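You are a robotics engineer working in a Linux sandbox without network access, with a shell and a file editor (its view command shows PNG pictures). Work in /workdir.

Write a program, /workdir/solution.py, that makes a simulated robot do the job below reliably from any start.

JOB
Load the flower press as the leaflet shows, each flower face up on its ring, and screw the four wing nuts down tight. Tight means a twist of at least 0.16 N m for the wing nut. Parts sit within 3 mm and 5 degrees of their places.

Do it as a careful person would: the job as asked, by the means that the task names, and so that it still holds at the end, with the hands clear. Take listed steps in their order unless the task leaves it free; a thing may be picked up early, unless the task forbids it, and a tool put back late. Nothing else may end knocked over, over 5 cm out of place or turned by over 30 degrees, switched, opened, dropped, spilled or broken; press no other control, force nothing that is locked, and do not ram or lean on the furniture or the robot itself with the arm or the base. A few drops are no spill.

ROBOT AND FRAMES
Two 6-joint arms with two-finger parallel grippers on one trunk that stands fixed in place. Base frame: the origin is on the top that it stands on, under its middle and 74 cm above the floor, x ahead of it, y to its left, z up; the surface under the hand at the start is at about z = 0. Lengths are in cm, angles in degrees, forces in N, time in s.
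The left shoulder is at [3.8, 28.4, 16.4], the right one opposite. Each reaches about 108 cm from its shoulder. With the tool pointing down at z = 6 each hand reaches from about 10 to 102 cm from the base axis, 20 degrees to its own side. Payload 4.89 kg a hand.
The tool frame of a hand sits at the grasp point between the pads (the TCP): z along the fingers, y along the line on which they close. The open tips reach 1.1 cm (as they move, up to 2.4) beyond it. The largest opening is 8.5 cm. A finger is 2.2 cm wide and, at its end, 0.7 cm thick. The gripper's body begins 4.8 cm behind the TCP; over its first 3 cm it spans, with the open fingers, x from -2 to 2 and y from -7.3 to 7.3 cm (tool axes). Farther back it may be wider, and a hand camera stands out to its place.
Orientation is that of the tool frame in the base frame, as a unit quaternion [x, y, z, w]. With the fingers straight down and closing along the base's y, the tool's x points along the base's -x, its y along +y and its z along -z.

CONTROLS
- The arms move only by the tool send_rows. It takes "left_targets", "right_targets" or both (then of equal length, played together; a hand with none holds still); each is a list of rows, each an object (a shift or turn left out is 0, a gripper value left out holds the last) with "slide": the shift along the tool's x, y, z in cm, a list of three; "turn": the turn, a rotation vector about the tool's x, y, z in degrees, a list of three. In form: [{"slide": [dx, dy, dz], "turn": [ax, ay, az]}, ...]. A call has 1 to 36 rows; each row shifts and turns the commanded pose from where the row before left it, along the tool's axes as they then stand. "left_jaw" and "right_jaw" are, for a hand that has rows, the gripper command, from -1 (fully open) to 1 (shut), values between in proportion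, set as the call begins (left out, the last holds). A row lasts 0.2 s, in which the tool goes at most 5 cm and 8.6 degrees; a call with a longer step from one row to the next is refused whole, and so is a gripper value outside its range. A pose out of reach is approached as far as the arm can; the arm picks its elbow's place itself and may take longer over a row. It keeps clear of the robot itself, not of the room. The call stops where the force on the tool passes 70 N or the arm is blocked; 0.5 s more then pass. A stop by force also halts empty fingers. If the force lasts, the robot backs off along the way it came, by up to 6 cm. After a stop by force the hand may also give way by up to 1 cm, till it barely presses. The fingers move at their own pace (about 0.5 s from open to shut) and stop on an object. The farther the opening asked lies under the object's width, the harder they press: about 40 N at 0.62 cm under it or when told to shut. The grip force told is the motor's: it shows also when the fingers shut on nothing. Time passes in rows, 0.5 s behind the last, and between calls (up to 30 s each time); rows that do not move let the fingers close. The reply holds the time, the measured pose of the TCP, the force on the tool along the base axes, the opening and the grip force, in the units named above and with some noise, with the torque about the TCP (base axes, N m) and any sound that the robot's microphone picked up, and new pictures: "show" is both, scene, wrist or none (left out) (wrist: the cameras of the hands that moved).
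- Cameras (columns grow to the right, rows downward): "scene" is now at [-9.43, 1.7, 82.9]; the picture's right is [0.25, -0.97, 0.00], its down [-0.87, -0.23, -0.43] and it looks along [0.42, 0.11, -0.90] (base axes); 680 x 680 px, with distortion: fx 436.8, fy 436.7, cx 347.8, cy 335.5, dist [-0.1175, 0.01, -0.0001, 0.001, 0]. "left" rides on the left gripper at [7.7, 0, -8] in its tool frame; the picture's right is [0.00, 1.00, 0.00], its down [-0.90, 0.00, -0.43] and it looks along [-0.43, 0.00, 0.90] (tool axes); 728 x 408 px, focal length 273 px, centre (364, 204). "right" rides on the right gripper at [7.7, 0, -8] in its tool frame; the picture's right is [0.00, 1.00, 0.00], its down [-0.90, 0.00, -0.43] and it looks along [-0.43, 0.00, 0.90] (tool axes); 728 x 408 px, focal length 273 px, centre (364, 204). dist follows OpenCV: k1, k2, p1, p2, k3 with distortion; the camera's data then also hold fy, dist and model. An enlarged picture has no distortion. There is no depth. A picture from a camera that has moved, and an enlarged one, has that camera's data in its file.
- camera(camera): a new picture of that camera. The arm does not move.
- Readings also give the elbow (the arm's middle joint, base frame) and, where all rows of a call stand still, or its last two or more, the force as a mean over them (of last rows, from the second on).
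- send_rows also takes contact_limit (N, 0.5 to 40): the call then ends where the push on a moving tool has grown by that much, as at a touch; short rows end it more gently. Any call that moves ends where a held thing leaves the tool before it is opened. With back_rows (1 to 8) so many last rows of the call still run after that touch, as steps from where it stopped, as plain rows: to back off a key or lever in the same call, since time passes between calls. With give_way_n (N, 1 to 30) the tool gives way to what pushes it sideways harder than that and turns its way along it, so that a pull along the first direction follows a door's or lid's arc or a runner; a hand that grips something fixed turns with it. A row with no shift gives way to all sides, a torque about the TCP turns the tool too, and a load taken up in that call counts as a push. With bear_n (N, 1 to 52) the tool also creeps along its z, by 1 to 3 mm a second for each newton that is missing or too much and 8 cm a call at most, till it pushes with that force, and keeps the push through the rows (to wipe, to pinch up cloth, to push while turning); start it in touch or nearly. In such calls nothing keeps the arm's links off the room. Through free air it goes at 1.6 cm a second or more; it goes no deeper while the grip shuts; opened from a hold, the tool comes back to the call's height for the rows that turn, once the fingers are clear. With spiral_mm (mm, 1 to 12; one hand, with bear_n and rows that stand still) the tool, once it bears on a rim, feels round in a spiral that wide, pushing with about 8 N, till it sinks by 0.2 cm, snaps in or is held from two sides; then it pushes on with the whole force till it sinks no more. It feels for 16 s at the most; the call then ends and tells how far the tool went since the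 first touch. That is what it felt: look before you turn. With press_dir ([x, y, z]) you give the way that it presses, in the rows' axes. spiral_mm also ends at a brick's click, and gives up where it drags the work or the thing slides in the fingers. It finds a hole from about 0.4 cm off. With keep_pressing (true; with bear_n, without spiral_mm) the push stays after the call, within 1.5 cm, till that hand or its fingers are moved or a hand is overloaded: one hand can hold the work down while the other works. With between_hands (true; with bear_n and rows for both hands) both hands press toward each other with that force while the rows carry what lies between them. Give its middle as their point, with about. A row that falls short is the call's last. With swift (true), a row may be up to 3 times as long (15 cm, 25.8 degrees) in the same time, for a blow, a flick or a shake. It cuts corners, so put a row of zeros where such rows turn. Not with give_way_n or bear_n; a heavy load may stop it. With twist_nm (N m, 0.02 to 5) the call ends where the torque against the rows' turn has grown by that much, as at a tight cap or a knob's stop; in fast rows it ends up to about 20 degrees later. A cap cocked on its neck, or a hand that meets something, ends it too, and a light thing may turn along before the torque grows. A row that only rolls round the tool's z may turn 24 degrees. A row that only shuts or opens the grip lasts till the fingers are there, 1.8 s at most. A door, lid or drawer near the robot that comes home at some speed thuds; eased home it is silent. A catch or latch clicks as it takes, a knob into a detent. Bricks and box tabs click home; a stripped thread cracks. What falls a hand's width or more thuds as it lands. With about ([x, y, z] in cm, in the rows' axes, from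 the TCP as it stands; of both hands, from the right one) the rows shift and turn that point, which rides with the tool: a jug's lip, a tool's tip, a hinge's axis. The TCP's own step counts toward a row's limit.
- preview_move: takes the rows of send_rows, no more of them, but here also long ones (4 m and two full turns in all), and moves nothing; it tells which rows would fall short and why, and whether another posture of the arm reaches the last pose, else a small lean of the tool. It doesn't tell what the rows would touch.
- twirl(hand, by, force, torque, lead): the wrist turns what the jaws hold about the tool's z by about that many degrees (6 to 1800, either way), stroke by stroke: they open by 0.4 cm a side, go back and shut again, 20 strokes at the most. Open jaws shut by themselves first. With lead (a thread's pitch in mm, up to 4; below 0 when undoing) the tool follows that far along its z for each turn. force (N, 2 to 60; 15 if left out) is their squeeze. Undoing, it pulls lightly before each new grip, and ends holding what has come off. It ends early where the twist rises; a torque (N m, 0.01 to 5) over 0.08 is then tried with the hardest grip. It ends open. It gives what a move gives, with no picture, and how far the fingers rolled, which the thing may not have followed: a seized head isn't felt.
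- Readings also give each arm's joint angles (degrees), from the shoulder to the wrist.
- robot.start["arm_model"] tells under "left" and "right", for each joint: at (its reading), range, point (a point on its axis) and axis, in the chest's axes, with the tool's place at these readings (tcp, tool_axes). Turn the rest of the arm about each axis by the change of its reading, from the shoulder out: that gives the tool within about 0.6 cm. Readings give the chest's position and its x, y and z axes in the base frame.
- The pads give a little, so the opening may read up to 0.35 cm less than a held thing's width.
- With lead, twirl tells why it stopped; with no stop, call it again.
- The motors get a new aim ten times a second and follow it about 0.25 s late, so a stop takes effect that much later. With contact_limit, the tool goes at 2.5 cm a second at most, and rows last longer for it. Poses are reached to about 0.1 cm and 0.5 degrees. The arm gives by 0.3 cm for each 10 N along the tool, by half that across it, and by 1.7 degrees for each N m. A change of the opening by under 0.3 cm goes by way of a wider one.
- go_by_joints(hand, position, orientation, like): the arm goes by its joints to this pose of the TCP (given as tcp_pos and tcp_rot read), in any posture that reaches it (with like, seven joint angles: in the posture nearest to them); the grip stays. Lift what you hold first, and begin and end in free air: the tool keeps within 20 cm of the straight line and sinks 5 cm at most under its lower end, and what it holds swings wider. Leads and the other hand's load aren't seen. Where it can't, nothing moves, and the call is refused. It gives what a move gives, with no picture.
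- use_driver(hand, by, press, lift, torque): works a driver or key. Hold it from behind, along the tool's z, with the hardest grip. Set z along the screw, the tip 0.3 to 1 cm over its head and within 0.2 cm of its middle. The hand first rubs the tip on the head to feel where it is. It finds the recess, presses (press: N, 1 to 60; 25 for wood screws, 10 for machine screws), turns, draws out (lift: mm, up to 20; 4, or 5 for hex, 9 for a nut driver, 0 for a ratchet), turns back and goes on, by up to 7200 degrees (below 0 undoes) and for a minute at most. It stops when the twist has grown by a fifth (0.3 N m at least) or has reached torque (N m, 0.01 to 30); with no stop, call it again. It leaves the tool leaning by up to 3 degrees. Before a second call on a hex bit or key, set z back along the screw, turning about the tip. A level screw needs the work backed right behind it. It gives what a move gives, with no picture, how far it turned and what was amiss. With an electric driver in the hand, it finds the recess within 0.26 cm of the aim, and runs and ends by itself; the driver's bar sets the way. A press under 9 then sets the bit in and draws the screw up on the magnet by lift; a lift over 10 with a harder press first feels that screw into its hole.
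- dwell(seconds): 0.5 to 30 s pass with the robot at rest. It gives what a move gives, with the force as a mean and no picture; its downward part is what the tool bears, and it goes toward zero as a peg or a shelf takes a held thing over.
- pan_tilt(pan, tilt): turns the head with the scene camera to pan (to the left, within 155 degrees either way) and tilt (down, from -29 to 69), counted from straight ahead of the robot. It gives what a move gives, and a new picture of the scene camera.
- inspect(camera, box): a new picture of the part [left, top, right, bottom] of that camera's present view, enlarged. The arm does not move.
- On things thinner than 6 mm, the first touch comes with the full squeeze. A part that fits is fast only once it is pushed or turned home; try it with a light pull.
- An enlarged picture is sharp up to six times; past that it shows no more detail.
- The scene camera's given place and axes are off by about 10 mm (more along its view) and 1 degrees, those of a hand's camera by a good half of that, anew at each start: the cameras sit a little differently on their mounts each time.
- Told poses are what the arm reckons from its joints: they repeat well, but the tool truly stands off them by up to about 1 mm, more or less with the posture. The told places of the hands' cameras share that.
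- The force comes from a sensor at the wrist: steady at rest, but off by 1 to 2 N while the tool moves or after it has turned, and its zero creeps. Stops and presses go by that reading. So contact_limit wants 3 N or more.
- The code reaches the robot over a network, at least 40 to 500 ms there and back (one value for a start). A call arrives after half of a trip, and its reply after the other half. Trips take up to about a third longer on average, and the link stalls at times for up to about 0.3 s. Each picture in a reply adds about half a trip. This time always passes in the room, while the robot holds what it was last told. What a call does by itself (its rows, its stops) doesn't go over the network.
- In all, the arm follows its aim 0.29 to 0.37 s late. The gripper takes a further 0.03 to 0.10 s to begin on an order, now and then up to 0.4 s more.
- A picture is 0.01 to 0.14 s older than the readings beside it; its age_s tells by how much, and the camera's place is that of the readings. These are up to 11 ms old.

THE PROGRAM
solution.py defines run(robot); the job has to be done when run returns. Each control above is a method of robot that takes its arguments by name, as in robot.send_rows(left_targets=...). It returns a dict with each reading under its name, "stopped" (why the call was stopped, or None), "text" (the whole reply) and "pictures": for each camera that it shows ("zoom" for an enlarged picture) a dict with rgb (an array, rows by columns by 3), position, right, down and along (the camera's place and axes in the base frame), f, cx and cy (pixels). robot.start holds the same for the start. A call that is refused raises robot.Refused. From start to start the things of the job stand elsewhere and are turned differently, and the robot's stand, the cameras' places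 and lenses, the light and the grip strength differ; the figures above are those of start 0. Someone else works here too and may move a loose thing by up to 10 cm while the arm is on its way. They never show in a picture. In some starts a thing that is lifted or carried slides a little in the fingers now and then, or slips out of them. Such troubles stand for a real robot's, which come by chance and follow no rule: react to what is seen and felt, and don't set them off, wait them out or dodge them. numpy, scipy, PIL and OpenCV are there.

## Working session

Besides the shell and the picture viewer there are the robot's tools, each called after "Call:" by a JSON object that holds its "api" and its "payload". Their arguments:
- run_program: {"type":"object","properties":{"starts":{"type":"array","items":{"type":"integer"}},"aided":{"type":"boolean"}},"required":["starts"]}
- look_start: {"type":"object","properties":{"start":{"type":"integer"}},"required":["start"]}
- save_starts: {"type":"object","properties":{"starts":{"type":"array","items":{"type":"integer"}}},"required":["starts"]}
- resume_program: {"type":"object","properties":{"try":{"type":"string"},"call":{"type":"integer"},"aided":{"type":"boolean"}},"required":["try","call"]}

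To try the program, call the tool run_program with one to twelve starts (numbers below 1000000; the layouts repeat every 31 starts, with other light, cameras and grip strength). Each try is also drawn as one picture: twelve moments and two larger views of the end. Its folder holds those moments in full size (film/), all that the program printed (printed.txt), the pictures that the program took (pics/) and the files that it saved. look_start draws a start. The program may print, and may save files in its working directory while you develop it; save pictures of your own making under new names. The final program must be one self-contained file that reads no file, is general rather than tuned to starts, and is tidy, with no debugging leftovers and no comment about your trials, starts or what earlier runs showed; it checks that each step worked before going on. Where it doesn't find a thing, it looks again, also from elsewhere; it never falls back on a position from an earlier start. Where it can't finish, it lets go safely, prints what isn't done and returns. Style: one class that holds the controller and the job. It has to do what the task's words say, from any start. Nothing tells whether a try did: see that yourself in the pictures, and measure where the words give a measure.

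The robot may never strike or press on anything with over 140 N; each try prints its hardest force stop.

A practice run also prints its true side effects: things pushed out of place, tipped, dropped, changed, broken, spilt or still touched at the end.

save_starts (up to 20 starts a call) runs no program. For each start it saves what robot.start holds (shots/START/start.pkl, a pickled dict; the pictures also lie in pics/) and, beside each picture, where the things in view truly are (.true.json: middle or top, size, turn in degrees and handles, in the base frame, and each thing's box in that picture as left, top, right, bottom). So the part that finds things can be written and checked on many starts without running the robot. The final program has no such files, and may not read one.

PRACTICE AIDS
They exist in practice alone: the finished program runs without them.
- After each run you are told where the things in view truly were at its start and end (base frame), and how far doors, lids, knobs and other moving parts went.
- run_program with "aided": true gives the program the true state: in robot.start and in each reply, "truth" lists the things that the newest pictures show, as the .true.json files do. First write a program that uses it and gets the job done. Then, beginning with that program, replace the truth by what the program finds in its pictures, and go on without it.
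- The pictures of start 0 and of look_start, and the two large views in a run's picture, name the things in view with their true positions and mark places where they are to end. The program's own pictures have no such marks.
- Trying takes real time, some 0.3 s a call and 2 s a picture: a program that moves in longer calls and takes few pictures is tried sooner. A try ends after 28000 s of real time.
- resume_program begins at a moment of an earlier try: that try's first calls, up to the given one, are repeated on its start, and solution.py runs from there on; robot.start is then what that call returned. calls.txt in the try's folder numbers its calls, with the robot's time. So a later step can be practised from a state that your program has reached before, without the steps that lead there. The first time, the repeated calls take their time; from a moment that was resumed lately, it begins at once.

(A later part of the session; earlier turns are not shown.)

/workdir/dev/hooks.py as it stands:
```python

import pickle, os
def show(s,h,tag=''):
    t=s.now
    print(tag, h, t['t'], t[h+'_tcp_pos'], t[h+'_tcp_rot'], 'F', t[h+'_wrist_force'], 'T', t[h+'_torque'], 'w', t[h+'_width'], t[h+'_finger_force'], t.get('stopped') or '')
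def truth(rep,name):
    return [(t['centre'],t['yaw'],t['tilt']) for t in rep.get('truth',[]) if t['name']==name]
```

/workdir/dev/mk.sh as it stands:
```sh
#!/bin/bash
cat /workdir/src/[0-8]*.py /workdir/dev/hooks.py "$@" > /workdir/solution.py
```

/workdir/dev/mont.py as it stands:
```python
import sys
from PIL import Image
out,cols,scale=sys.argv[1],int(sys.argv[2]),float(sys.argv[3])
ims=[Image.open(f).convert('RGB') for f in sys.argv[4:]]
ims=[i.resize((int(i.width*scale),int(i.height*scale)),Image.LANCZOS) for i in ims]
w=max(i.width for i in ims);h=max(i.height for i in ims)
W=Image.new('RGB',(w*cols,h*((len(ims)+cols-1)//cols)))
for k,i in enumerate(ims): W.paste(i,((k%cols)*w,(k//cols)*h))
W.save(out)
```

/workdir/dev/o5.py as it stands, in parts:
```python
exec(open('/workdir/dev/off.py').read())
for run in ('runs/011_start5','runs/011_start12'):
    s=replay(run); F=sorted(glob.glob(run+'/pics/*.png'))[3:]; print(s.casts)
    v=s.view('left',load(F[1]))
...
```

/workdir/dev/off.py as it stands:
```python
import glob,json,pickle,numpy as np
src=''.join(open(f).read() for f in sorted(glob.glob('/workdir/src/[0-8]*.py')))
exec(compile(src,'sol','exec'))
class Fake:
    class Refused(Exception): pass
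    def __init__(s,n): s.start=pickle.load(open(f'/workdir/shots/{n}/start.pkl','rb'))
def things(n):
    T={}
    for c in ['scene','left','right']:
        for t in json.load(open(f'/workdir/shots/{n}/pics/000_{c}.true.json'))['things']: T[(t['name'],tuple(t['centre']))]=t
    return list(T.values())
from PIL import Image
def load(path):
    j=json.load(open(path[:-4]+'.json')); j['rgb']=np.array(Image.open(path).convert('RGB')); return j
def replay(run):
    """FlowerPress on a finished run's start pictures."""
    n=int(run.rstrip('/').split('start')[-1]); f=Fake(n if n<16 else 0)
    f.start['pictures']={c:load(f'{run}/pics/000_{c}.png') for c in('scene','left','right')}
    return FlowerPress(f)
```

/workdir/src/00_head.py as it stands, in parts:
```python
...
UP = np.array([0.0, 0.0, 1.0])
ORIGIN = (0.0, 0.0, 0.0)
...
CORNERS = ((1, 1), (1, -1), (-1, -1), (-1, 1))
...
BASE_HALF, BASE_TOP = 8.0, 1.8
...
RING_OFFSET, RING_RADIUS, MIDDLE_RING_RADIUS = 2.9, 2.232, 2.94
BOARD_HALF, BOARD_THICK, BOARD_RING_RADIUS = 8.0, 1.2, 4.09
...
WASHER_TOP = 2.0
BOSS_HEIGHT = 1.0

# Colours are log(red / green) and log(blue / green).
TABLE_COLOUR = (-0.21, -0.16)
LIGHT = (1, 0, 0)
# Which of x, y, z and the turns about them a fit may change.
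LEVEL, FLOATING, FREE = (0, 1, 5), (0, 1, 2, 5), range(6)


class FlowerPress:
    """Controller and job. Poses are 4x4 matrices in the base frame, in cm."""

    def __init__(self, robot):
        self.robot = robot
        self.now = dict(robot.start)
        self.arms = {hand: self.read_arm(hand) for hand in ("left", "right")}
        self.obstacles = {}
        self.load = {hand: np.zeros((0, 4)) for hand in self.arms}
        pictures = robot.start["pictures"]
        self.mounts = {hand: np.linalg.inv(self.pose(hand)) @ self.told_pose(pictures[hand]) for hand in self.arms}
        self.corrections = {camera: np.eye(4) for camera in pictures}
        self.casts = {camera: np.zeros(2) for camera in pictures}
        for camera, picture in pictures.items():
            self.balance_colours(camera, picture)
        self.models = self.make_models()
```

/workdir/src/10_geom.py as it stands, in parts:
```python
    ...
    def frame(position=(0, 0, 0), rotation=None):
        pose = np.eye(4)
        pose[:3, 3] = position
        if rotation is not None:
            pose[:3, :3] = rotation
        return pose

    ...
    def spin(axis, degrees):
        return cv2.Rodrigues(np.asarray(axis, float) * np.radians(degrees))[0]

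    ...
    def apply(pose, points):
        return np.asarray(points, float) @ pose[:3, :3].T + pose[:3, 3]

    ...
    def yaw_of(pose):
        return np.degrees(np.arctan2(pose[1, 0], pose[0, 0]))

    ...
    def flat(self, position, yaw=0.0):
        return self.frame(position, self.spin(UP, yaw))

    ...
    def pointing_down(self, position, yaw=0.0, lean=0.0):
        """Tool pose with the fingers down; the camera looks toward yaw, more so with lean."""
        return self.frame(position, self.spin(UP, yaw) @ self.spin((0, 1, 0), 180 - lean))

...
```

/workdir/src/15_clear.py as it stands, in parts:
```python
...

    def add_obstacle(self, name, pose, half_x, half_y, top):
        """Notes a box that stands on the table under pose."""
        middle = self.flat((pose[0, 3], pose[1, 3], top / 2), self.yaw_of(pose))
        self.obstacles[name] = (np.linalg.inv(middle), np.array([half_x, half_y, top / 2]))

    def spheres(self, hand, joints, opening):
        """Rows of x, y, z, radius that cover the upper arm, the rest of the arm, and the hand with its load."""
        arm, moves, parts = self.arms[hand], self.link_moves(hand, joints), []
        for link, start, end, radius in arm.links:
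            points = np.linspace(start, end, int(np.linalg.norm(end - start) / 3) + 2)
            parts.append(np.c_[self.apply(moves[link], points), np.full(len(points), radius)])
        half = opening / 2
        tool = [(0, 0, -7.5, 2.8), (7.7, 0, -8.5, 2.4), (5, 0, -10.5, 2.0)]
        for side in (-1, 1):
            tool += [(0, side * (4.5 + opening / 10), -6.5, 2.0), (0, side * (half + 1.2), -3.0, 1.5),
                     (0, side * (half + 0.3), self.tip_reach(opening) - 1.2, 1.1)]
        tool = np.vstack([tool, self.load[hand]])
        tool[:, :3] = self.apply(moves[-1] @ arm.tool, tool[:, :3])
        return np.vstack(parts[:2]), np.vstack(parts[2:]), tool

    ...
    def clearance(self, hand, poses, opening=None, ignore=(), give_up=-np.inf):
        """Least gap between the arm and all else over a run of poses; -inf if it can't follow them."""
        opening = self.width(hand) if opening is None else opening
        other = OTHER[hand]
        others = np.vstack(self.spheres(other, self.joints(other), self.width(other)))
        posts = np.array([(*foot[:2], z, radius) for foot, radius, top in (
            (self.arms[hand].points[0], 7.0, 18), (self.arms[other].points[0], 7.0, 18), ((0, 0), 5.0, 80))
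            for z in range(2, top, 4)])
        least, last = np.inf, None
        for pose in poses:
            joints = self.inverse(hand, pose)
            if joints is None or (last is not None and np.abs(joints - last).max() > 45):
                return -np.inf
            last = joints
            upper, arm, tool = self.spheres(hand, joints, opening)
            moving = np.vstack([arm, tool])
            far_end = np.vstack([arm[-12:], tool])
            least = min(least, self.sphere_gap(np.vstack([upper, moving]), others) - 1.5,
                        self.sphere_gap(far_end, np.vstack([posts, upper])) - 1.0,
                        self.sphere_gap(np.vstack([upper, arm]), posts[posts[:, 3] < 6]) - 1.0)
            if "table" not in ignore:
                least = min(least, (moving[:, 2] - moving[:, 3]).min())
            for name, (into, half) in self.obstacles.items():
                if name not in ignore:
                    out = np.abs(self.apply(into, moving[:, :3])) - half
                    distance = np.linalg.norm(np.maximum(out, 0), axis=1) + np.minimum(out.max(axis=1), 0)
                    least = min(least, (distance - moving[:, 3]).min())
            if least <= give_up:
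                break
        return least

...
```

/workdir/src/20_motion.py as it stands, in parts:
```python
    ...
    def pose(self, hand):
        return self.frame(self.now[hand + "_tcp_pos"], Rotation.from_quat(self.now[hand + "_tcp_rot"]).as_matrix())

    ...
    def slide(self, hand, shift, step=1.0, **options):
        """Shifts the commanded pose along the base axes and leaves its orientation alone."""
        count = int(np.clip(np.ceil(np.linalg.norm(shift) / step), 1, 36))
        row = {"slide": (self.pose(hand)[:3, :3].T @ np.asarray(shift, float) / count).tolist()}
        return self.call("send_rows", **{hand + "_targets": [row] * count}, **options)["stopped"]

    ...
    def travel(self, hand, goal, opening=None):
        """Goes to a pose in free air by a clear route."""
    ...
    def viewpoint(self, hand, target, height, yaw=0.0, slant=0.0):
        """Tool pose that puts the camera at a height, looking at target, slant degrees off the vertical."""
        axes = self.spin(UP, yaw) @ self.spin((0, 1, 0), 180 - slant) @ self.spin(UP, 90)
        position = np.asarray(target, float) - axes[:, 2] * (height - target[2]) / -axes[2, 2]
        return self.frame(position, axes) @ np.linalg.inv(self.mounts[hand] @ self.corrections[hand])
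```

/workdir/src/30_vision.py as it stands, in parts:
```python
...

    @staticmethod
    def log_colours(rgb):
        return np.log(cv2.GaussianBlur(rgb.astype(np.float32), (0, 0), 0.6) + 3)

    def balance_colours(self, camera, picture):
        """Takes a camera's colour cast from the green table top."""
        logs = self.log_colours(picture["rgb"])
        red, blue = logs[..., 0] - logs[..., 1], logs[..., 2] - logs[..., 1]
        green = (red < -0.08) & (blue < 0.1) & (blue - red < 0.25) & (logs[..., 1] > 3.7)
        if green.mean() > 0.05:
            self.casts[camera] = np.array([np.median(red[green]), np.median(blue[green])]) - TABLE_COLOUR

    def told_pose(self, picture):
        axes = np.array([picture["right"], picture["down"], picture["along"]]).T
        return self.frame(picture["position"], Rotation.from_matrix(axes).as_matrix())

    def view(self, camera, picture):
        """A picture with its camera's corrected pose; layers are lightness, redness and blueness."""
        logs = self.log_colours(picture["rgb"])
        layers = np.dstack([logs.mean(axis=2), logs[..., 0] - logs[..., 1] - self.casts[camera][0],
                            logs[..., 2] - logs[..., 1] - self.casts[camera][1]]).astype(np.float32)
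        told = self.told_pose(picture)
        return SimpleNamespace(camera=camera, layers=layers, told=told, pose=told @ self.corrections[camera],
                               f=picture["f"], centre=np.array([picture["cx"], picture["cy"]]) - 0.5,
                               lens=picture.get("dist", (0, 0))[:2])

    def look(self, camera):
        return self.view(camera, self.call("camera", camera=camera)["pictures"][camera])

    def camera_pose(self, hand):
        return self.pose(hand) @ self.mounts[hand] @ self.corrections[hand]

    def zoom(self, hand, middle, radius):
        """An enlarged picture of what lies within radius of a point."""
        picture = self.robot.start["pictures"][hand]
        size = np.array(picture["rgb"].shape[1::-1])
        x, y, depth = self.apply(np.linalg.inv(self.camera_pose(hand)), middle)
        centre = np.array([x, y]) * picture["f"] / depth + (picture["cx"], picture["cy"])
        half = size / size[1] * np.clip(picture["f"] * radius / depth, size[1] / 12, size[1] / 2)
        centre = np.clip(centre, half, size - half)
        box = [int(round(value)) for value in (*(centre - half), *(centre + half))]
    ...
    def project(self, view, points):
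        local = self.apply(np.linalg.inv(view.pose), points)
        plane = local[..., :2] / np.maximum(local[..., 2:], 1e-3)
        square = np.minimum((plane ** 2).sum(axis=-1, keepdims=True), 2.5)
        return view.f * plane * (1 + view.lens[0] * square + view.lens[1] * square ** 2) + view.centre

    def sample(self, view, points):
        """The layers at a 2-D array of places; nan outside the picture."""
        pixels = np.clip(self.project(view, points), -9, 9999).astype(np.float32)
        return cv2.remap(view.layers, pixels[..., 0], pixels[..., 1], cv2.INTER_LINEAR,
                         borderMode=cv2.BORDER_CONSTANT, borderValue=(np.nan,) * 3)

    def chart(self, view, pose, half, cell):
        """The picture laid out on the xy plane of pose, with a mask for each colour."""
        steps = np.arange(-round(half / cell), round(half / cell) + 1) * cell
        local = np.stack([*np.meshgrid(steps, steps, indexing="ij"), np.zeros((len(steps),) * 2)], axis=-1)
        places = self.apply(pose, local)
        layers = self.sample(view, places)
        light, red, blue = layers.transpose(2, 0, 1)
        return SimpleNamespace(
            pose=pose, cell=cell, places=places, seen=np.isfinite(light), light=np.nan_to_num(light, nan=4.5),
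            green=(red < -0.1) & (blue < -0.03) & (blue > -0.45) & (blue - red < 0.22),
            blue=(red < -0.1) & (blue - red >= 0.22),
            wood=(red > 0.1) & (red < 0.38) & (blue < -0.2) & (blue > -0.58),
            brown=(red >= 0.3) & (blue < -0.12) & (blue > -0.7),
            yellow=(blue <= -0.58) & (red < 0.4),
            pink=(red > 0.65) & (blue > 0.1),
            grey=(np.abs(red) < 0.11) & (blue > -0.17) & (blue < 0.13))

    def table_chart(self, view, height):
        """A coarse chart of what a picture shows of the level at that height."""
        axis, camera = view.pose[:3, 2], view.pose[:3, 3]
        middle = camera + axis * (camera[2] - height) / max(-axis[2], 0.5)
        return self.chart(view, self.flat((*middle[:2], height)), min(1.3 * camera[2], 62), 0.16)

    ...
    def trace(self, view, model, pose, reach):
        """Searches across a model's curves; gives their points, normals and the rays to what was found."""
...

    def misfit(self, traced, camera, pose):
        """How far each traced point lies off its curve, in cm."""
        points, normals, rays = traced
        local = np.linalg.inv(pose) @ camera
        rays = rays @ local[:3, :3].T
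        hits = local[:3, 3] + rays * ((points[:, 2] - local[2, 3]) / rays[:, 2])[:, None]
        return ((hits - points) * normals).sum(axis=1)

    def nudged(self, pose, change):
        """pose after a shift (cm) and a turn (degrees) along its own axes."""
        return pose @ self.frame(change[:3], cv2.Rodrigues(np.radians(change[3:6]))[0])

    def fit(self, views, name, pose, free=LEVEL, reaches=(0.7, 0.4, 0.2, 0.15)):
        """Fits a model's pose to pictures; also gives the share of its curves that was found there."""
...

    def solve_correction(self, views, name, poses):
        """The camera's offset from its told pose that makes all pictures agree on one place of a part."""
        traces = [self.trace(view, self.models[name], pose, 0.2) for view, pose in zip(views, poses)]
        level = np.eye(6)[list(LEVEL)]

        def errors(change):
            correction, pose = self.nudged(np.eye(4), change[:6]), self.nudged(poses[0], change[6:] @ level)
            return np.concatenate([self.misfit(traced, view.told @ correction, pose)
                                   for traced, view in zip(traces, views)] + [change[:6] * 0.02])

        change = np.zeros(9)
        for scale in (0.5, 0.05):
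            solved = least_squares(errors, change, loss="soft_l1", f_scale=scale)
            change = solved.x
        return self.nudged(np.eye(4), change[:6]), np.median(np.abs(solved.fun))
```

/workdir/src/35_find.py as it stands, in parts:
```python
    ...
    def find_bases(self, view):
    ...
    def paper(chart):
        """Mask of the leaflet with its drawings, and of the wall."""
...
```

```bash
cd /workdir; cat > dev/e7.py <<'E'
def run(robot):
    s=FlowerPress(robot)
    for h in ('left','right'): s.slide(h,[0,0,40-s.pose(h)[2,3]],step=4)
    s.travel('left',s.pointing_down([20,85,30],45)); s.travel('right',s.pointing_down([20,-85,30],-45))
    v=s.look('scene'); press=s.find_bases(v)[0]; print(press[:3,3],s.yaw_of(press))
    press=s.flat([*press[:2,3],1.8],s.yaw_of(press))
    s.add_obstacle('all',press,40,60,8)
    s.obstacles['leaf']=(np.linalg.inv(s.frame([62.2,press[1,3]-4,13.3],s.spin((0,1,0),36))),np.array([.3,21,16.4]))
    for h in ('left','right'):
        d=press[:3,3]-s.arms[h].points[0]; home=np.degrees(np.arctan2(d[1],d[0]))
        s.travel(h,s.viewpoint(h,press[:3,3],34,home,0)); v=s.look(h); b=s.find_bases(v)[0]
        press=s.flat([*b[:2,3],1.8],s.yaw_of(b)); print(b[:3,3],s.yaw_of(b))
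        for yaw,height,back in ((home,34,6),(home-120,23,5),(home-60,28,6),(home,23,5),(home+60,28,6),(home+120,23,5)):
            pos=press[:3,3]+s.spin(UP,yaw)@(7.75-back,0,0); pos[2]=height-7.9
            try: s.travel(h,s.pointing_down(pos,yaw))
            except RuntimeError as e: print(e); continue
            s.zoom(h,press[:3,3],12)
        s.travel(h,s.pointing_down([20,85*(1 if h=='left' else -1),30],45*(1 if h=='left' else -1)))
E
dev/mk.sh dev/e7.py
```

```text
(no output)
```

Call:
{"api": "run_program", "payload": {"starts": [0,5,12]}}

```text
start 0: the program ran to its end; ended at 80 s after 37 calls; force stops 0; side effects: none; picture: runs/012_start0/film.png
truly, at the start (base frame, cm): blotter pad middle [25.0, 32.4, 2.9], turned -75.0 degrees; blotter pad middle [25.8, 52.3, 2.9], turned -108.0 degrees; blotter pad middle [48.2, 42.5, 2.9], turned -101.0 degrees; daisy head middle [46.7, 19.1, 2.3], turned -91.0 degrees; daisy head middle [46.5, 11.9, 2.3], turned -91.0 degrees; daisy head middle [46.4, 4.7, 2.3], turned -91.0 degrees; daisy head middle [46.2, -2.5, 2.3], turned -91.0 degrees; gerbera head middle [46.1, -10.5, 2.3], turned -91.0 degrees; press top board middle [24.1, -7.6, 4.6], turned -68.0 degrees; washer middle [25.0, -22.2, 1.9], turned -90.0 degrees; washer middle [30.0, -22.2, 1.9], turned -90.0 degrees; washer middle [35.0, -22.2, 1.9], turned -90.0 degrees; washer middle [40.0, -22.2, 1.9], turned -90.0 degrees; wing nut middle [43.5, -34.9, 1.0], turned 174.0 degrees; wing nut middle [53.5, -26.6, 1.0], turned -13.0 degrees; wing nut middle [10.9, -22.8, 1.0], turned 160.0 degrees
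truly, at the end (base frame, cm): blotter pad middle [25.0, 32.4, 2.9], turned -75.0 degrees; blotter pad middle [25.8, 52.3, 2.9], turned -108.0 degrees; blotter pad middle [48.2, 42.5, 2.9], turned -101.0 degrees; daisy head middle [46.7, 19.1, 2.3], turned -91.0 degrees; daisy head middle [46.5, 11.9, 2.3], turned -91.0 degrees; daisy head middle [46.4, 4.7, 2.3], turned -91.0 degrees; daisy head middle [46.2, -2.5, 2.3], turned -91.0 degrees; gerbera head middle [46.1, -10.5, 2.3], turned -91.0 degrees; press top board middle [24.1, -7.6, 4.6], turned -68.0 degrees; washer middle [25.0, -22.2, 1.9], turned -90.0 degrees; washer middle [30.0, -22.2, 1.9], turned -90.0 degrees; washer middle [35.0, -22.2, 1.9], turned -90.0 degrees; washer middle [40.0, -22.2, 1.9], turned -90.0 degrees; wing nut middle [43.5, -34.9, 1.0], turned 174.0 degrees; wing nut middle [53.5, -26.6, 1.0], turned -13.0 degrees; wing nut middle [10.9, -22.8, 1.0], turned 160.0 degrees
[29.91308331 12.12332024  6.06684716] -0.12301304284471613
[30.05886749 12.56121846  1.55440439] -0.403246953002559
[30.98974726 12.50345264  2.389026  ] 0.29390021249076503

start 5: the program ran to its end; ended at 88 s after 36 calls; force stops 0; side effects: none; picture: runs/012_start5/film.png
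truly, at the start (base frame, cm): blotter pad middle [15.4, 21.7, 2.9], turned -102.0 degrees; blotter pad middle [25.7, 46.0, 2.9], turned -118.0 degrees; blotter pad middle [53.2, 28.7, 2.9], turned -83.0 degrees; daisy head middle [46.0, 13.8, 2.3], turned -90.0 degrees; daisy head middle [46.0, 6.6, 2.3], turned -90.0 degrees; daisy head middle [46.0, -0.6, 2.3], turned -90.0 degrees; daisy head middle [46.0, -7.8, 2.3], turned -90.0 degrees; gerbera head middle [46.0, -15.8, 2.3], turned -90.0 degrees; press top board middle [32.2, -13.5, 4.6], turned -101.0 degrees; washer middle [28.7, -31.7, 1.9], turned -93.0 degrees; washer middle [33.7, -32.0, 1.9], turned -93.0 degrees; washer middle [38.7, -32.2, 1.9], turned -93.0 degrees; washer middle [43.7, -32.4, 1.9], turned -93.0 degrees; wing nut middle [42.4, -38.4, 1.8], turned -129.0 degrees; wing nut middle [18.8, 0.4, 1.0], turned 38.0 degrees; wing nut middle [11.2, -17.4, 1.0], turned -125.0 degrees
truly, at the end (base frame, cm): blotter pad middle [15.4, 21.7, 2.9], turned -102.0 degrees; blotter pad middle [25.7, 46.0, 2.9], turned -118.0 degrees; blotter pad middle [53.2, 28.7, 2.9], turned -83.0 degrees; daisy head middle [46.0, 13.8, 2.3], turned -90.0 degrees; daisy head middle [46.0, 6.6, 2.3], turned -90.0 degrees; daisy head middle [46.0, -0.6, 2.3], turned -90.0 degrees; daisy head middle [46.0, -7.8, 2.3], turned -90.0 degrees; gerbera head middle [46.0, -15.8, 2.3], turned -90.0 degrees; press top board middle [32.2, -13.5, 4.6], turned -101.0 degrees; washer middle [28.7, -31.7, 1.9], turned -93.0 degrees; washer middle [33.7, -32.0, 1.9], turned -93.0 degrees; washer middle [38.7, -32.2, 1.9], turned -93.0 degrees; washer middle [43.7, -32.4, 1.9], turned -93.0 degrees; wing nut middle [42.4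, -38.4, 1.8], turned -129.0 degrees; wing nut middle [18.8, 0.4, 1.0], turned 38.0 degrees; wing nut middle [11.2, -17.4, 1.0], turned -125.0 degrees
[28.85286037  3.55868261  4.60010925] 0.4182528873406514
[30.6130932   2.65600738  3.19798243] 0.18996597788779088
[30.69119697  3.93126776  1.69863794] -0.3940544142994242

start 12: the program ran to its end; ended at 93 s after 36 calls; force stops 0; side effects: none; picture: runs/012_start12/film.png
truly, at the start (base frame, cm): blotter pad middle [18.8, 18.3, 2.9], turned -69.0 degrees; blotter pad middle [29.5, 43.1, 2.9], turned -88.0 degrees; blotter pad middle [48.3, 29.8, 2.9], turned -82.0 degrees; daisy head middle [46.0, 13.8, 2.3], turned -90.0 degrees; daisy head middle [46.0, 6.6, 2.3], turned -90.0 degrees; daisy head middle [46.0, -0.6, 2.3], turned -90.0 degrees; daisy head middle [46.0, -7.8, 2.3], turned -90.0 degrees; gerbera head middle [46.0, -15.8, 2.3], turned -90.0 degrees; press top board middle [31.9, -17.5, 4.6], turned -97.0 degrees; washer middle [28.3, -32.8, 1.9], turned -99.0 degrees; washer middle [33.2, -33.5, 1.9], turned -99.0 degrees; washer middle [38.1, -34.3, 1.9], turned -99.0 degrees; wing nut middle [10.0, -7.2, 1.0], turned -81.0 degrees; wing nut middle [7.1, -21.1, 1.0], turned -127.0 degrees; wing nut middle [54.9, -40.0, 1.0], turned 151.0 degrees; wing nut middle [45.4, -27.1, 1.0], turned 53.0 degrees
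truly, at the end (base frame, cm): blotter pad middle [18.8, 18.3, 2.9], turned -69.0 degrees; blotter pad middle [29.5, 43.1, 2.9], turned -88.0 degrees; blotter pad middle [48.3, 29.8, 2.9], turned -82.0 degrees; daisy head middle [46.0, 13.8, 2.3], turned -90.0 degrees; daisy head middle [46.0, 6.6, 2.3], turned -90.0 degrees; daisy head middle [46.0, -0.6, 2.3], turned -90.0 degrees; daisy head middle [46.0, -7.8, 2.3], turned -90.0 degrees; gerbera head middle [46.0, -15.8, 2.3], turned -90.0 degrees; press top board middle [31.9, -17.5, 4.6], turned -97.0 degrees; washer middle [23.3, -32.0, 1.9], turned -99.0 degrees; washer middle [28.3, -32.8, 1.9], turned -99.0 degrees; washer middle [33.2, -33.5, 1.9], turned -99.0 degrees; washer middle [38.1, -34.3, 1.9], turned -99.0 degrees; wing nut middle [10.0, -7.2, 1.0], turned -81.0 degrees; wing nut middle [7.1, -21.1, 1.0], turned -127.0 degrees; wing nut middle [54.9, -40.0, 1.0], turned 151.0 degrees
[28.3855347   3.3895568   3.52036285] 0.2787373258264731
[30.64420239  2.99397405  3.07218496] 0.5022944625195309
[31.40846306  2.52942993  2.43262059] -0.8905929941813281
```

```bash
ls /workdir/runs | tail -4
```

```text
011_start7
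012_start0
012_start12
012_start5
```

```bash
cd /workdir; cat > dev/o6.py <<'E'
exec(open('/workdir/dev/off.py').read())
import sys
np.set_printoptions(precision=3,suppress=True,linewidth=150)
from PIL import ImageDraw
for run in sys.argv[1:]:
    s=replay(run); print(run)
    fs=sorted(glob.glob(run+'/pics/*.png'))[4:]
    groups={}
    for f in fs:
        cam=f.split('_')[-1][:-4]
        if cam!='zoom': h=cam; groups[h]=[f]
        else: groups[h].append(f)
    for h,g in groups.items():
        v0=s.view(h,load(g[0])); b=s.find_bases(v0)[0]
        views=[s.view(h,load(f)) for f in g[1:]]; poses=[]
        for v in views:
            c=s.find_bases(v)
            p,sh=s.fit([v],'base',c[0] if c else b,FREE,(1,.6,.3,.15)); poses.append(p)
            print('  ',len(c),p[:3,3],round(s.yaw_of(p),2),np.degrees(p[:2,2]),round(sh,2))
        corr,res=s.solve_correction(views,'base',poses) if False else (None,None)
        traces=[s.trace(v,s.models['base'],p,.15) for v,p in zip(views,poses)]
        start=s.flat([*b[:2,3],1.8],s.yaw_of(b))
        for fit_scale in (0,1):
            def errors(c):
                corr=s.nudged(np.eye(4),c[:6]); p=s.nudged(start,[c[6],c[7],0,0,0,c[8]])
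                return np.concatenate([s.misfit(t,v.told@corr,p)-c[9]*fit_scale for t,v in zip(traces,views)]+[c[:6]*.01,c[9:]*.01])
            c=np.zeros(10)
            for sc in (.5,.03): r=least_squares(errors,c,loss='soft_l1',f_scale=sc); c=r.x
            corr=s.nudged(np.eye(4),c[:6]); p=s.nudged(start,[c[6],c[7],0,0,0,c[8]])
            print(h,c[:6],'grow',c[9].round(3),'press',p[:2,3],round(s.yaw_of(p),2),'med',np.median(np.abs(r.fun)).round(4),'mount',(s.mounts[h]@corr)[:3,3])
        for v in views:
            v.pose=v.told@corr; q,sh=s.fit([v],'base',p,FLOATING,(.3,.15)); print('     ',q[:3,3]-p[:3,3],round(s.yaw_of(q)-s.yaw_of(p),2))
        if h=='right':
            ims=[]
            for v,f in zip(views,g[1:]):
                im=Image.open(f).convert('RGB'); 
                for k in CORNERS:
                    u=s.project(v,s.apply(p,[6.2*k[0],6.2*k[1],5.9]))+.5
                    cr=im.crop((int(u[0])-20,int(u[1])-20,int(u[0])+20,int(u[1])+20)).resize((160,160),Image.BICUBIC); d=ImageDraw.Draw(cr)
                    a=np.linspace(0,6.28,13)[:,None]
                    pts=(s.project(v,s.apply(p,np.c_[6.2*k[0]+.3*np.cos(a),6.2*k[1]+.3*np.sin(a),5.9+0*a]))+.5-(int(u[0])-20,int(u[1])-20))*4
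                    for q in pts: d.ellipse((q[0]-1,q[1]-1,q[0]+1,q[1]+1),fill=(255,0,0))
                    ims.append(cr)
            W=Image.new('RGB',(160*8,160*3))
            for i,cr in enumerate(ims): W.paste(cr,(i%8*160,i//8*160))
            W.save('/tmp/tips_%s.png'%run.split('start')[-1])
E
python3 dev/o6.py runs/012_start{0,5,12}; python3 dev/mont.py /tmp/m.png 1 1 /tmp/tips_{0,5}.png
```

```text
runs/012_start0
   1 [30.208 12.548  1.421] -0.6 [0.013 0.674] 0.94
   1 [30.264 13.352  1.323] -0.52 [0.407 0.148] 0.86
   1 [29.986 12.982  1.34 ] -0.58 [0.501 0.688] 0.9
   1 [30.232 12.61   1.337] -0.57 [0.243 0.664] 0.85
   1 [30.649 12.566  1.399] -0.53 [-0.187  0.256] 0.94
   1 [30.874 12.941  1.324] -0.52 [-0.029 -0.495] 0.9
left [ 0.261  0.22  -0.436  0.374  0.534 -0.747] grow 0.0 press [30.434 12.97 ] 0.36 med 0.0146 mount [ 7.74   0.332 -8.388]
left [ 0.259  0.249 -0.634  0.337  0.52  -0.657] grow 0.065 press [30.438 12.972] 0.27 med 0.0124 mount [ 7.799  0.33  -8.579]
      [-0.032  0.039  0.273] -0.05
      [0.053 0.003 0.177] -0.01
      [0.01  0.039 0.204] -0.05
      [-0.023  0.013  0.185] 0.04
      [-0.065 -0.008  0.222] 0.03
      [-0.02  -0.021  0.167] -0.02
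   1 [30.988 12.385  2.02 ] 0.17 [-0.067 -0.273] 0.94
   1 [30.029 12.931  1.946] 0.16 [0.041 0.194] 0.82
   1 [30.333 12.414  1.992] 0.15 [0.051 0.219] 0.94
   1 [30.935 12.428  1.947] 0.11 [-0.122 -0.12 ] 0.86
   1 [31.25  12.926  2.008] 0.11 [-0.571 -0.139] 0.92
   1 [30.893 13.434  1.985] 0.14 [-0.483  0.109] 0.95
right [ 0.301  0.218  0.302 -0.042  0.574 -0.584] grow 0.0 press [30.627 12.929] 0.9 med 0.0162 mount [ 7.403  0.244 -7.822]
right [ 0.327  0.246  0.129 -0.071  0.465 -0.35 ] grow 0.058 press [30.626 12.934] 0.64 med 0.0157 mount [ 7.451  0.27  -7.99 ]
      [-0.005 -0.032  0.222] 0.03
      [-0.031  0.019  0.147] 0.0
      [-0.045  0.014  0.188] 0.02
      [-0.007 -0.022  0.146] -0.06
      [ 0.042 -0.047  0.192] 0.02
      [ 0.025 -0.026  0.157] -0.02
runs/012_start5
   1 [30.32   3.112  2.957] 0.24 [-0.751  0.699] 0.76
   1 [30.654  3.025  2.906] 0.18 [-0.043  0.167] 0.8
   1 [30.449  3.184  2.996] 0.26 [-1.087  0.581] 0.76
   1 [30.282  3.092  2.834] 0.26 [-0.89   0.535] 0.66
   1 [30.255  2.92   2.93 ] 0.21 [-0.259 -0.147] 0.84
   1 [30.427  2.746  2.876] 0.25 [ 0.163 -0.583] 0.78
left [ 0.122 -0.212  1.113  0.229  0.016 -0.705] grow 0.0 press [30.448  2.958] 0.86 med 0.0146 mount [ 7.463  0.083 -6.845]
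left [ 0.099 -0.154  0.839  0.223  0.066 -0.675] grow 0.096 press [30.449  2.966] 0.85 med 0.0128 mount [ 7.528  0.06  -7.117]
      [-0.033  0.062  0.336] 0.07
      [ 0.062 -0.     0.247] -0.0
      [0.03  0.074 0.301] 0.01
      [-0.01   0.033  0.214] 0.07
      [-0.073  0.018  0.287] 0.02
      [-0.021 -0.047  0.232] -0.0
   1 [30.647  4.013  1.846] -0.51 [-0.238 -0.961] 0.84
   1 [31.328  2.671  1.781] -0.56 [-0.656  0.822] 0.84
   1 [31.362  3.474  1.847] -0.5 [-0.353 -0.089] 0.82
   1 [30.601  3.919  1.77 ] -0.55 [-0.197 -0.853] 0.76
   1 [29.806  3.512  1.856] -0.6 [ 0.06  -0.885] 0.82
   1 [29.84   2.593  1.822] -0.54 [ 0.225 -0.021] 0.81
right [-0.571 -0.382 -0.248  0.721  0.651 -1.478] grow 0.0 press [30.611  3.058] 1.07 med 0.0141 mount [ 8.112 -0.562 -8.028]
right [-0.579 -0.362 -0.402  0.695  0.691 -1.609] grow 0.05 press [30.613  3.052] 1.21 med 0.0126 mount [ 8.159 -0.57  -8.176]
      [-0.013 -0.02   0.186] 0.02
      [-0.017  0.044  0.125] 0.01
      [-0.056  0.001  0.146] 0.03
      [ 0.013 -0.007  0.123] -0.04
      [ 0.02  -0.017  0.169] 0.01
      [ 0.034 -0.001  0.122] 0.03
runs/012_start12
   1 [30.402  3.377  2.675] 0.58 [-0.295  0.542] 0.86
   1 [31.041  2.832  2.604] 0.56 [0.426 0.039] 0.91
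   1 [30.87   3.301  2.638] 0.58 [-0.176  0.651] 0.85
   1 [30.347  3.396  2.588] 0.61 [-0.267  0.533] 0.82
   1 [30.028  3.042  2.661] 0.59 [-0.223 -0.029] 0.95
   1 [30.194  2.53   2.59 ] 0.61 [ 0.268 -0.34 ] 0.81
left [ 0.052  0.243  0.99   0.367 -0.727  1.349] grow 0.0 press [30.522  2.921] -0.96 med 0.014 mount [ 7.024 -0.019 -7.152]
left [ 0.037  0.278  0.795  0.339 -0.658  1.21 ] grow 0.068 press [30.52   2.921] -0.81 med 0.0091 mount [ 7.076 -0.033 -7.342]
      [-0.022  0.031  0.259] 0.02
      [0.042 0.01  0.183] -0.0
      [0.041 0.044 0.208] -0.04
      [-0.02   0.008  0.175] 0.06
      [-0.046 -0.004  0.228] 0.02
      [-0.031 -0.017  0.155] 0.0
   1 [31.229  2.472  1.995] -1.08 [-0.142 -0.781] 0.91
   1 [29.869  2.874  1.854] -1.03 [-0.703  1.243] 0.79
   1 [30.424  2.282  1.949] -1.11 [-0.652  0.591] 0.92
   1 [31.082  2.453  1.826] -1.1 [-0.268 -0.689] 0.85
   1 [31.343  3.171  1.932] -1.17 [ 0.188 -1.234] 0.95
   1 [30.84   3.689  1.881] -1.16 [ 0.689 -0.227] 0.91
right [ 0.389  0.446  0.251  0.731  1.188 -1.802] grow 0.0 press [30.588  2.964] 1.01 med 0.0178 mount [ 7.189  0.379 -7.925]
right [ 0.386  0.483 -0.031  0.657  1.142 -1.572] grow 0.094 press [30.579  2.972] 0.78 med 0.0146 mount [ 7.278  0.377 -8.195]
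      [-0.024 -0.076  0.363] 0.02
      [-0.015  0.045  0.261] 0.07
      [-0.048  0.004  0.328] 0.03
      [-0.026 -0.037  0.204] 0.01
      [ 0.041 -0.073  0.315] 0.02
      [0.061 0.004 0.251] -0.04
```

View /tmp/m.png

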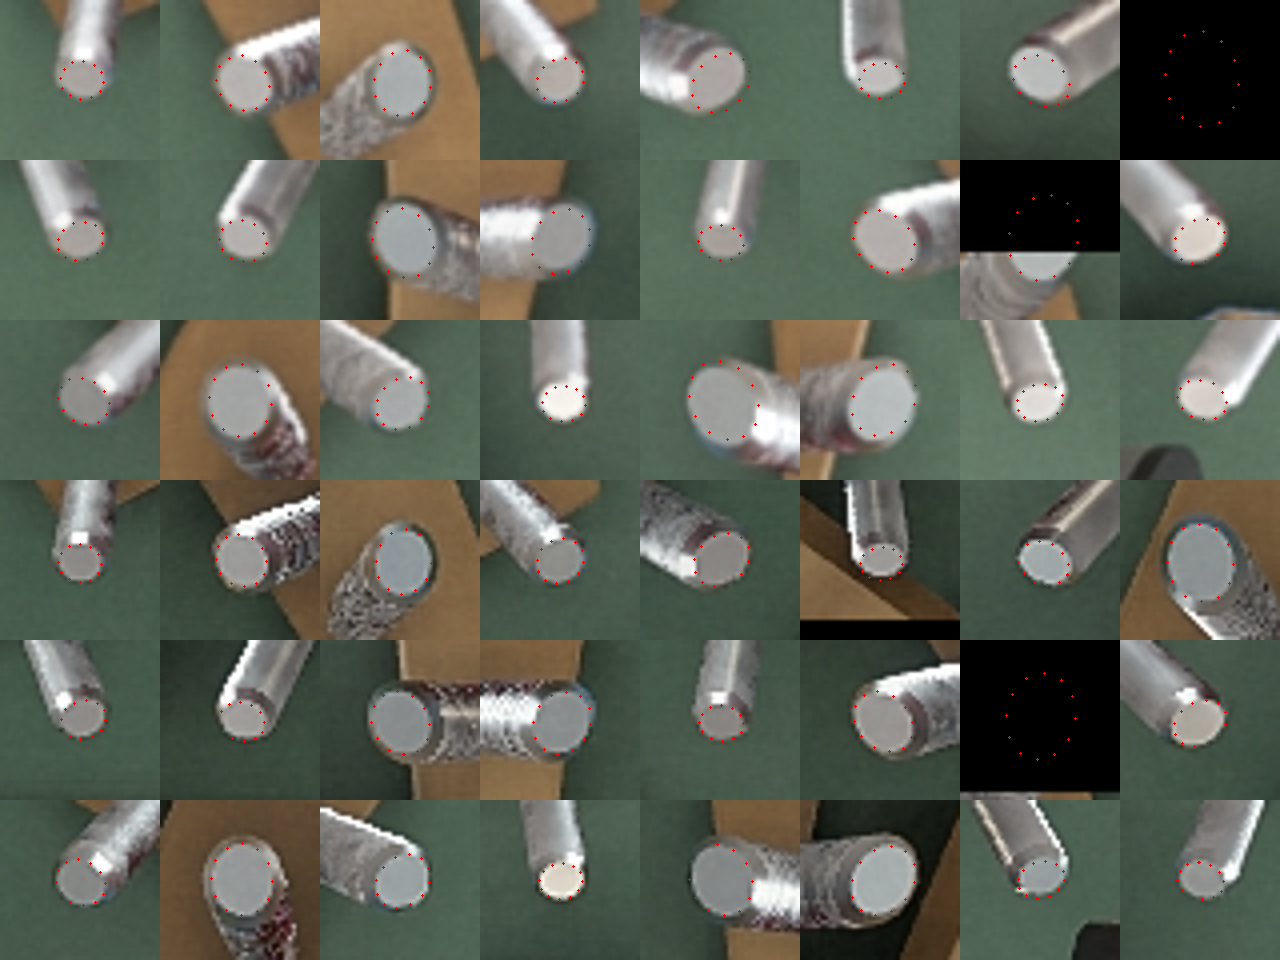

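```bash
cd /workdir; python3 - <<'E'
p='src/30_vision.py'; t=open(p).read()
old=t[t.index('    @staticmethod\n    def log_colours'):t.index('    def told_pose')]
new='''    @staticmethod
    def colours(rgb):
        """Lightness, redness and blueness, all as logarithms."""
        logs = np.log(rgb + 3)
        return logs.mean(axis=-1), logs[..., 0] - logs[..., 1], logs[..., 2] - logs[..., 1]

    def balance_colours(self, camera, picture):
        """Takes a camera's colour cast from the green table top."""
        light, red, blue = self.colours(cv2.GaussianBlur(picture["rgb"].astype(np.float32), (0, 0), 1.0))
        green = (red < -0.08) & (blue < 0.1) & (blue - red < 0.25) & (light > 3.6)
        if green.mean() > 0.05:
            self.gains[camera] = np.exp([TABLE_COLOUR[0] - np.median(red[green]), 0,
                                         TABLE_COLOUR[1] - np.median(blue[green])])

'''
t=t.replace(old,new)
old=t[t.index('        """A picture with its camera\'s corrected pose'):t.index('        told = self.told_pose(picture)')]
t=t.replace(old,'''        """A picture in balanced colours, with its camera's corrected pose."""
        rgb = cv2.GaussianBlur((picture["rgb"] * self.gains[camera]).astype(np.float32), (0, 0), 0.6)
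''')
t=t.replace('camera=camera, layers=layers,','camera=camera, rgb=rgb,').replace('cv2.remap(view.layers','cv2.remap(view.rgb').replace('"""The layers at a 2-D','"""The colours at a 2-D')
t=t.replace('''        layers = self.sample(view, places)
        light, red, blue = layers.transpose(2, 0, 1)
''','''        light, red, blue = self.colours(self.sample(view, places))
''')
old=t[t.index('    @staticmethod\n    def circles'):t.index('    def misfit')]
new='''    @staticmethod
    def circles(centres, radius, mix, depth=None, count=36):
        """Model curve: a dark line, or with depth the rim of a part that thick (of a hole, if radius < 0).

        mix weighs red, green and blue so that the sum rises from the part to what lies behind it.
        """
        angles = np.linspace(0, 2 * np.pi, count, endpoint=False)
        normals = np.c_[np.cos(angles), np.sin(angles), np.zeros(count)]
        points = np.vstack([np.asarray(centre, float) + radius * normals for centre in centres])
        return SimpleNamespace(points=points, normals=np.tile(normals, (len(centres), 1)), mix=mix, depth=depth)

    def square(self, half, mix, depth):
        side = np.c_[np.full(20, half), np.linspace(0.8 - half, half - 0.8, 20), np.zeros(20)]
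        turns = [self.spin(UP, 90 * k).T for k in range(4)]
        return SimpleNamespace(points=np.vstack([side @ turn for turn in turns]), mix=mix, depth=depth,
                               normals=np.vstack([np.tile(turn[0], (20, 1)) for turn in turns]))

    def make_models(self):
        """Curves that each part shows, in the frame of the middle of its upper face."""
        corners = np.c_[CORNERS, np.zeros(4)]
        return {
            "pad": [self.circles(corners * RING_OFFSET, RING_RADIUS, LIGHTER),
                    self.circles([ORIGIN], MIDDLE_RING_RADIUS, LIGHTER)],
            "board": [self.circles([ORIGIN], BOARD_RING_RADIUS, LIGHTER, count=72),
                      self.square(BOARD_HALF, GREENER, BOARD_THICK)],
            "base": [self.square(BASE_HALF, GREENER, BASE_TOP)],
        }

    def trace(self, view, model, pose, reach):
        """Searches across a model's curves; gives their points, normals and the rays to what was found."""
        steps = np.linspace(-reach, reach, 41)
        step, found = steps[1] - steps[0], [np.zeros((0, 3, 3))]
        camera = self.apply(np.linalg.inv(pose), view.pose[:3, 3])
        pixel = np.linalg.norm(camera) / view.f
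        for curve in model:
            side_shows = ((camera - curve.points) * curve.normals).sum(axis=1) > 0
            points = curve.points - np.outer(side_shows, UP * (curve.depth or 0))
            profiles = self.sample(view, self.apply(
                pose, points[:, None] + steps[:, None] * curve.normals[:, None])) @ np.array(curve.mix, float)
            seen = np.isfinite(profiles).all(axis=1)
            if not seen.any():
                continue
            order, blur = (2, max(0.05, pixel)) if curve.depth is None else (1, pixel)
            response = ndimage.gaussian_filter1d(profiles[seen], max(1.0, blur / step), axis=1, order=order,
                                                 mode="nearest")
            best = response[:, 1:-1].argmax(axis=1) + 1
            before, peak, after = (response[np.arange(len(best)), best + k] for k in (-1, 0, 1))
            offset = steps[best] + step * np.clip((before - after) / np.minimum(
                2 * (before - 2 * peak + after), -1e-9), -1, 1)
            points, normals = points[seen], curve.normals[seen]
            rays = self.apply(np.linalg.inv(view.pose) @ pose, points + offset[:, None] * normals)
            found.append(np.stack([points, normals, rays], axis=1)[peak > max(0.3 * np.percentile(peak, 70), 0)])
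        return np.vstack(found).transpose(1, 0, 2)

'''
t=t.replace(old,new)
open(p,'w').write(t)
p='src/00_head.py'; t=open(p).read()
t=t.replace('LIGHT = (1, 0, 0)\n','LIGHTER, DARKER, GREENER = (1, 1, 1), (-1, -1, -1), (-1, 1, 0)\n').replace("self.casts = {camera: np.zeros(2) for camera in pictures}","self.gains = {camera: np.ones(3) for camera in pictures}")
open(p,'w').write(t)
E
python3 dev/o6.py runs/012_start{0,5,12} | grep -E "^(left|right)"
```

```text
left [ 0.258  0.247 -0.552  0.359  0.589 -0.907] grow 0.0 press [30.435 12.975] 0.53 med 0.0089 mount [ 7.765  0.329 -8.504]
left [ 0.259  0.255 -0.61   0.346  0.574 -0.855] grow 0.019 press [30.437 12.976] 0.48 med 0.0079 mount [ 7.783  0.33  -8.56 ]
right [ 0.343  0.261  0.178 -0.042  0.34  -0.007] grow 0.0 press [30.629 12.938] 0.27 med 0.0114 mount [ 7.416  0.287 -7.952]
right [ 0.346  0.265  0.146 -0.05   0.331  0.015] grow 0.011 press [30.629 12.939] 0.25 med 0.011 mount [ 7.427  0.289 -7.982]
left [ 0.109 -0.17   0.987  0.24   0.037 -0.636] grow 0.0 press [30.449  2.981] 0.82 med 0.0083 mount [ 7.479  0.07  -6.976]
left [ 0.103 -0.154  0.89   0.228  0.048 -0.619] grow 0.034 press [30.449  2.983] 0.81 med 0.0079 mount [ 7.506  0.064 -7.07 ]
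right [-0.581 -0.354 -0.378  0.702  0.729 -1.741] grow 0.0 press [30.614  3.065] 1.37 med 0.0085 mount [ 8.142 -0.571 -8.158]
right [-0.583 -0.351 -0.397  0.697  0.738 -1.765] grow 0.006 press [30.615  3.064] 1.4 med 0.009 mount [ 8.148 -0.574 -8.177]
left [ 0.029  0.282  0.884  0.373 -0.571  0.99 ] grow 0.0 press [30.519  2.921] -0.57 med 0.0088 mount [ 7.034 -0.042 -7.264]
left [ 0.027  0.292  0.819  0.359 -0.563  0.972] grow 0.023 press [30.518  2.921] -0.55 med 0.0082 mount [ 7.054 -0.044 -7.327]
right [ 0.404  0.468  0.108  0.666  0.994 -1.145] grow 0.0 press [30.584  2.981] 0.34 med 0.0103 mount [ 7.231  0.394 -8.064]
right [ 0.403  0.486 -0.028  0.631  0.968 -1.025] grow 0.045 press [30.58   2.985] 0.22 med 0.0098 mount [ 7.274  0.394 -8.194]
```

```bash
cd /workdir; python3 - <<'E'
p='src/00_head.py'; t=open(p).read()
t=t.replace('''BOSS_HEIGHT = 1.0
''','''BOSS_HEIGHT = 1.0
POT_RADIUS, POT_TOP = 7.0, 13.0
LEAFLET_HALF, LEAFLET_LENGTH, LEAFLET_SLOPE = 21.0, 33.0, 54.0

# The room that each thing takes: middles and half sizes of boxes, from the middle of its upper face.
BOXES = {
    "stack": [((0, 0, -3), (8, 8, 3))],
    "bolts": [((6.2 * x, 6.2 * y, 3), (0.4, 0.4, 2.9)) for x, y in CORNERS],
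    "pad": [((0, 0, -2), half) for half in ((7.4, 4.2, 2), (4.2, 7.4, 2), (6.2, 6.2, 2))],
    "block": [((0, 0, -2), (4.5, 4.5, 2))],
    "board": [((0, 0, -2), (8, 8, 2)), ((0, 0, 1.5), (1.5, 1.5, 1.5))],
    "daisy": [((0, 0, -1.5), (2, 2, 1.5))],
    "gerbera": [((0, 0, -1.5), (2.7, 2.7, 1.5))],
    "washer": [((0, 0, -1), (1.2, 1.2, 1))],
    "nut": [((0, 0, 0), (1.9, 0.9, 1.5))],
    "pot": [((0, 0, -6), (7.5, 7.5, 8))],
    "leaflet": [((16.5, 0, -1), (17.5, 22, 1.5))],
}
''')
t=t.replace("        self.obstacles = {}\n","        self.things = []\n        self.press = {}\n")
open(p,'w').write(t)
p='src/15_clear.py'; t=open(p).read()
old=t[t.index('    def add_obstacle'):t.index('    def spheres')]
t=t.replace(old,'''    def boxes(self, ignore):
        """Moves into the frames of the things' boxes, and the boxes' half sizes."""
        boxes = [(np.linalg.inv(thing.pose @ self.frame(middle)), half) for thing in self.things
                 if not any(thing is other for other in ignore) for middle, half in BOXES[thing.kind]]
        boxes.append((self.frame((0, 0, 50)), (200, 200, 50 - 3 * any(other == "table" for other in ignore))))
        return [np.array(part) for part in zip(*boxes)]

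''')
old=t[t.index('            if "table" not in ignore:'):t.index('            if least <= give_up:')]
t=t.replace(old,'''            out = np.abs(moving[:, :3] @ into[:, :3, :3].transpose(0, 2, 1) + into[:, None, :3, 3]) - halves[:, None]
            distance = np.linalg.norm(np.maximum(out, 0), axis=2) + np.minimum(out.max(axis=2), 0)
            least = min(least, (distance - moving[:, 3]).min())
''')
t=t.replace("        least, last = np.inf, None\n","        into, halves = self.boxes(ignore)\n        least, last = np.inf, None\n")
open(p,'w').write(t)
p='src/30_vision.py'; t=open(p).read()
old=t[t.index('    def solve_correction'):]
t=t.replace(old,'')
open(p,'w').write(t)
E
python3 - <<'E'
exec(open('/workdir/dev/off.py').read())
import os; os.chdir('/workdir')
s=replay('runs/012_start5'); v=s.view('scene',load(sorted(glob.glob('runs/012_start5/pics/*scene.png'))[1]))
ims=[]
for z in (0,13):
    c=s.table_chart(v,z); im=np.zeros(c.seen.shape+(3,),np.uint8)
    for m,col in (('green',(0,120,0)),('blue',(0,0,255)),('wood',(200,160,90)),('brown',(160,40,0)),('yellow',(255,255,0)),('pink',(255,0,255)),('grey',(150,150,150))): im[getattr(c,m)]=col
    if z==0: im[s.paper(c)]=(255,255,255)
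    ims.append(im[::-1,::-1])
Image.fromarray(np.hstack(ims)).save('/tmp/m.png')
E
```

```text
(no output)
```

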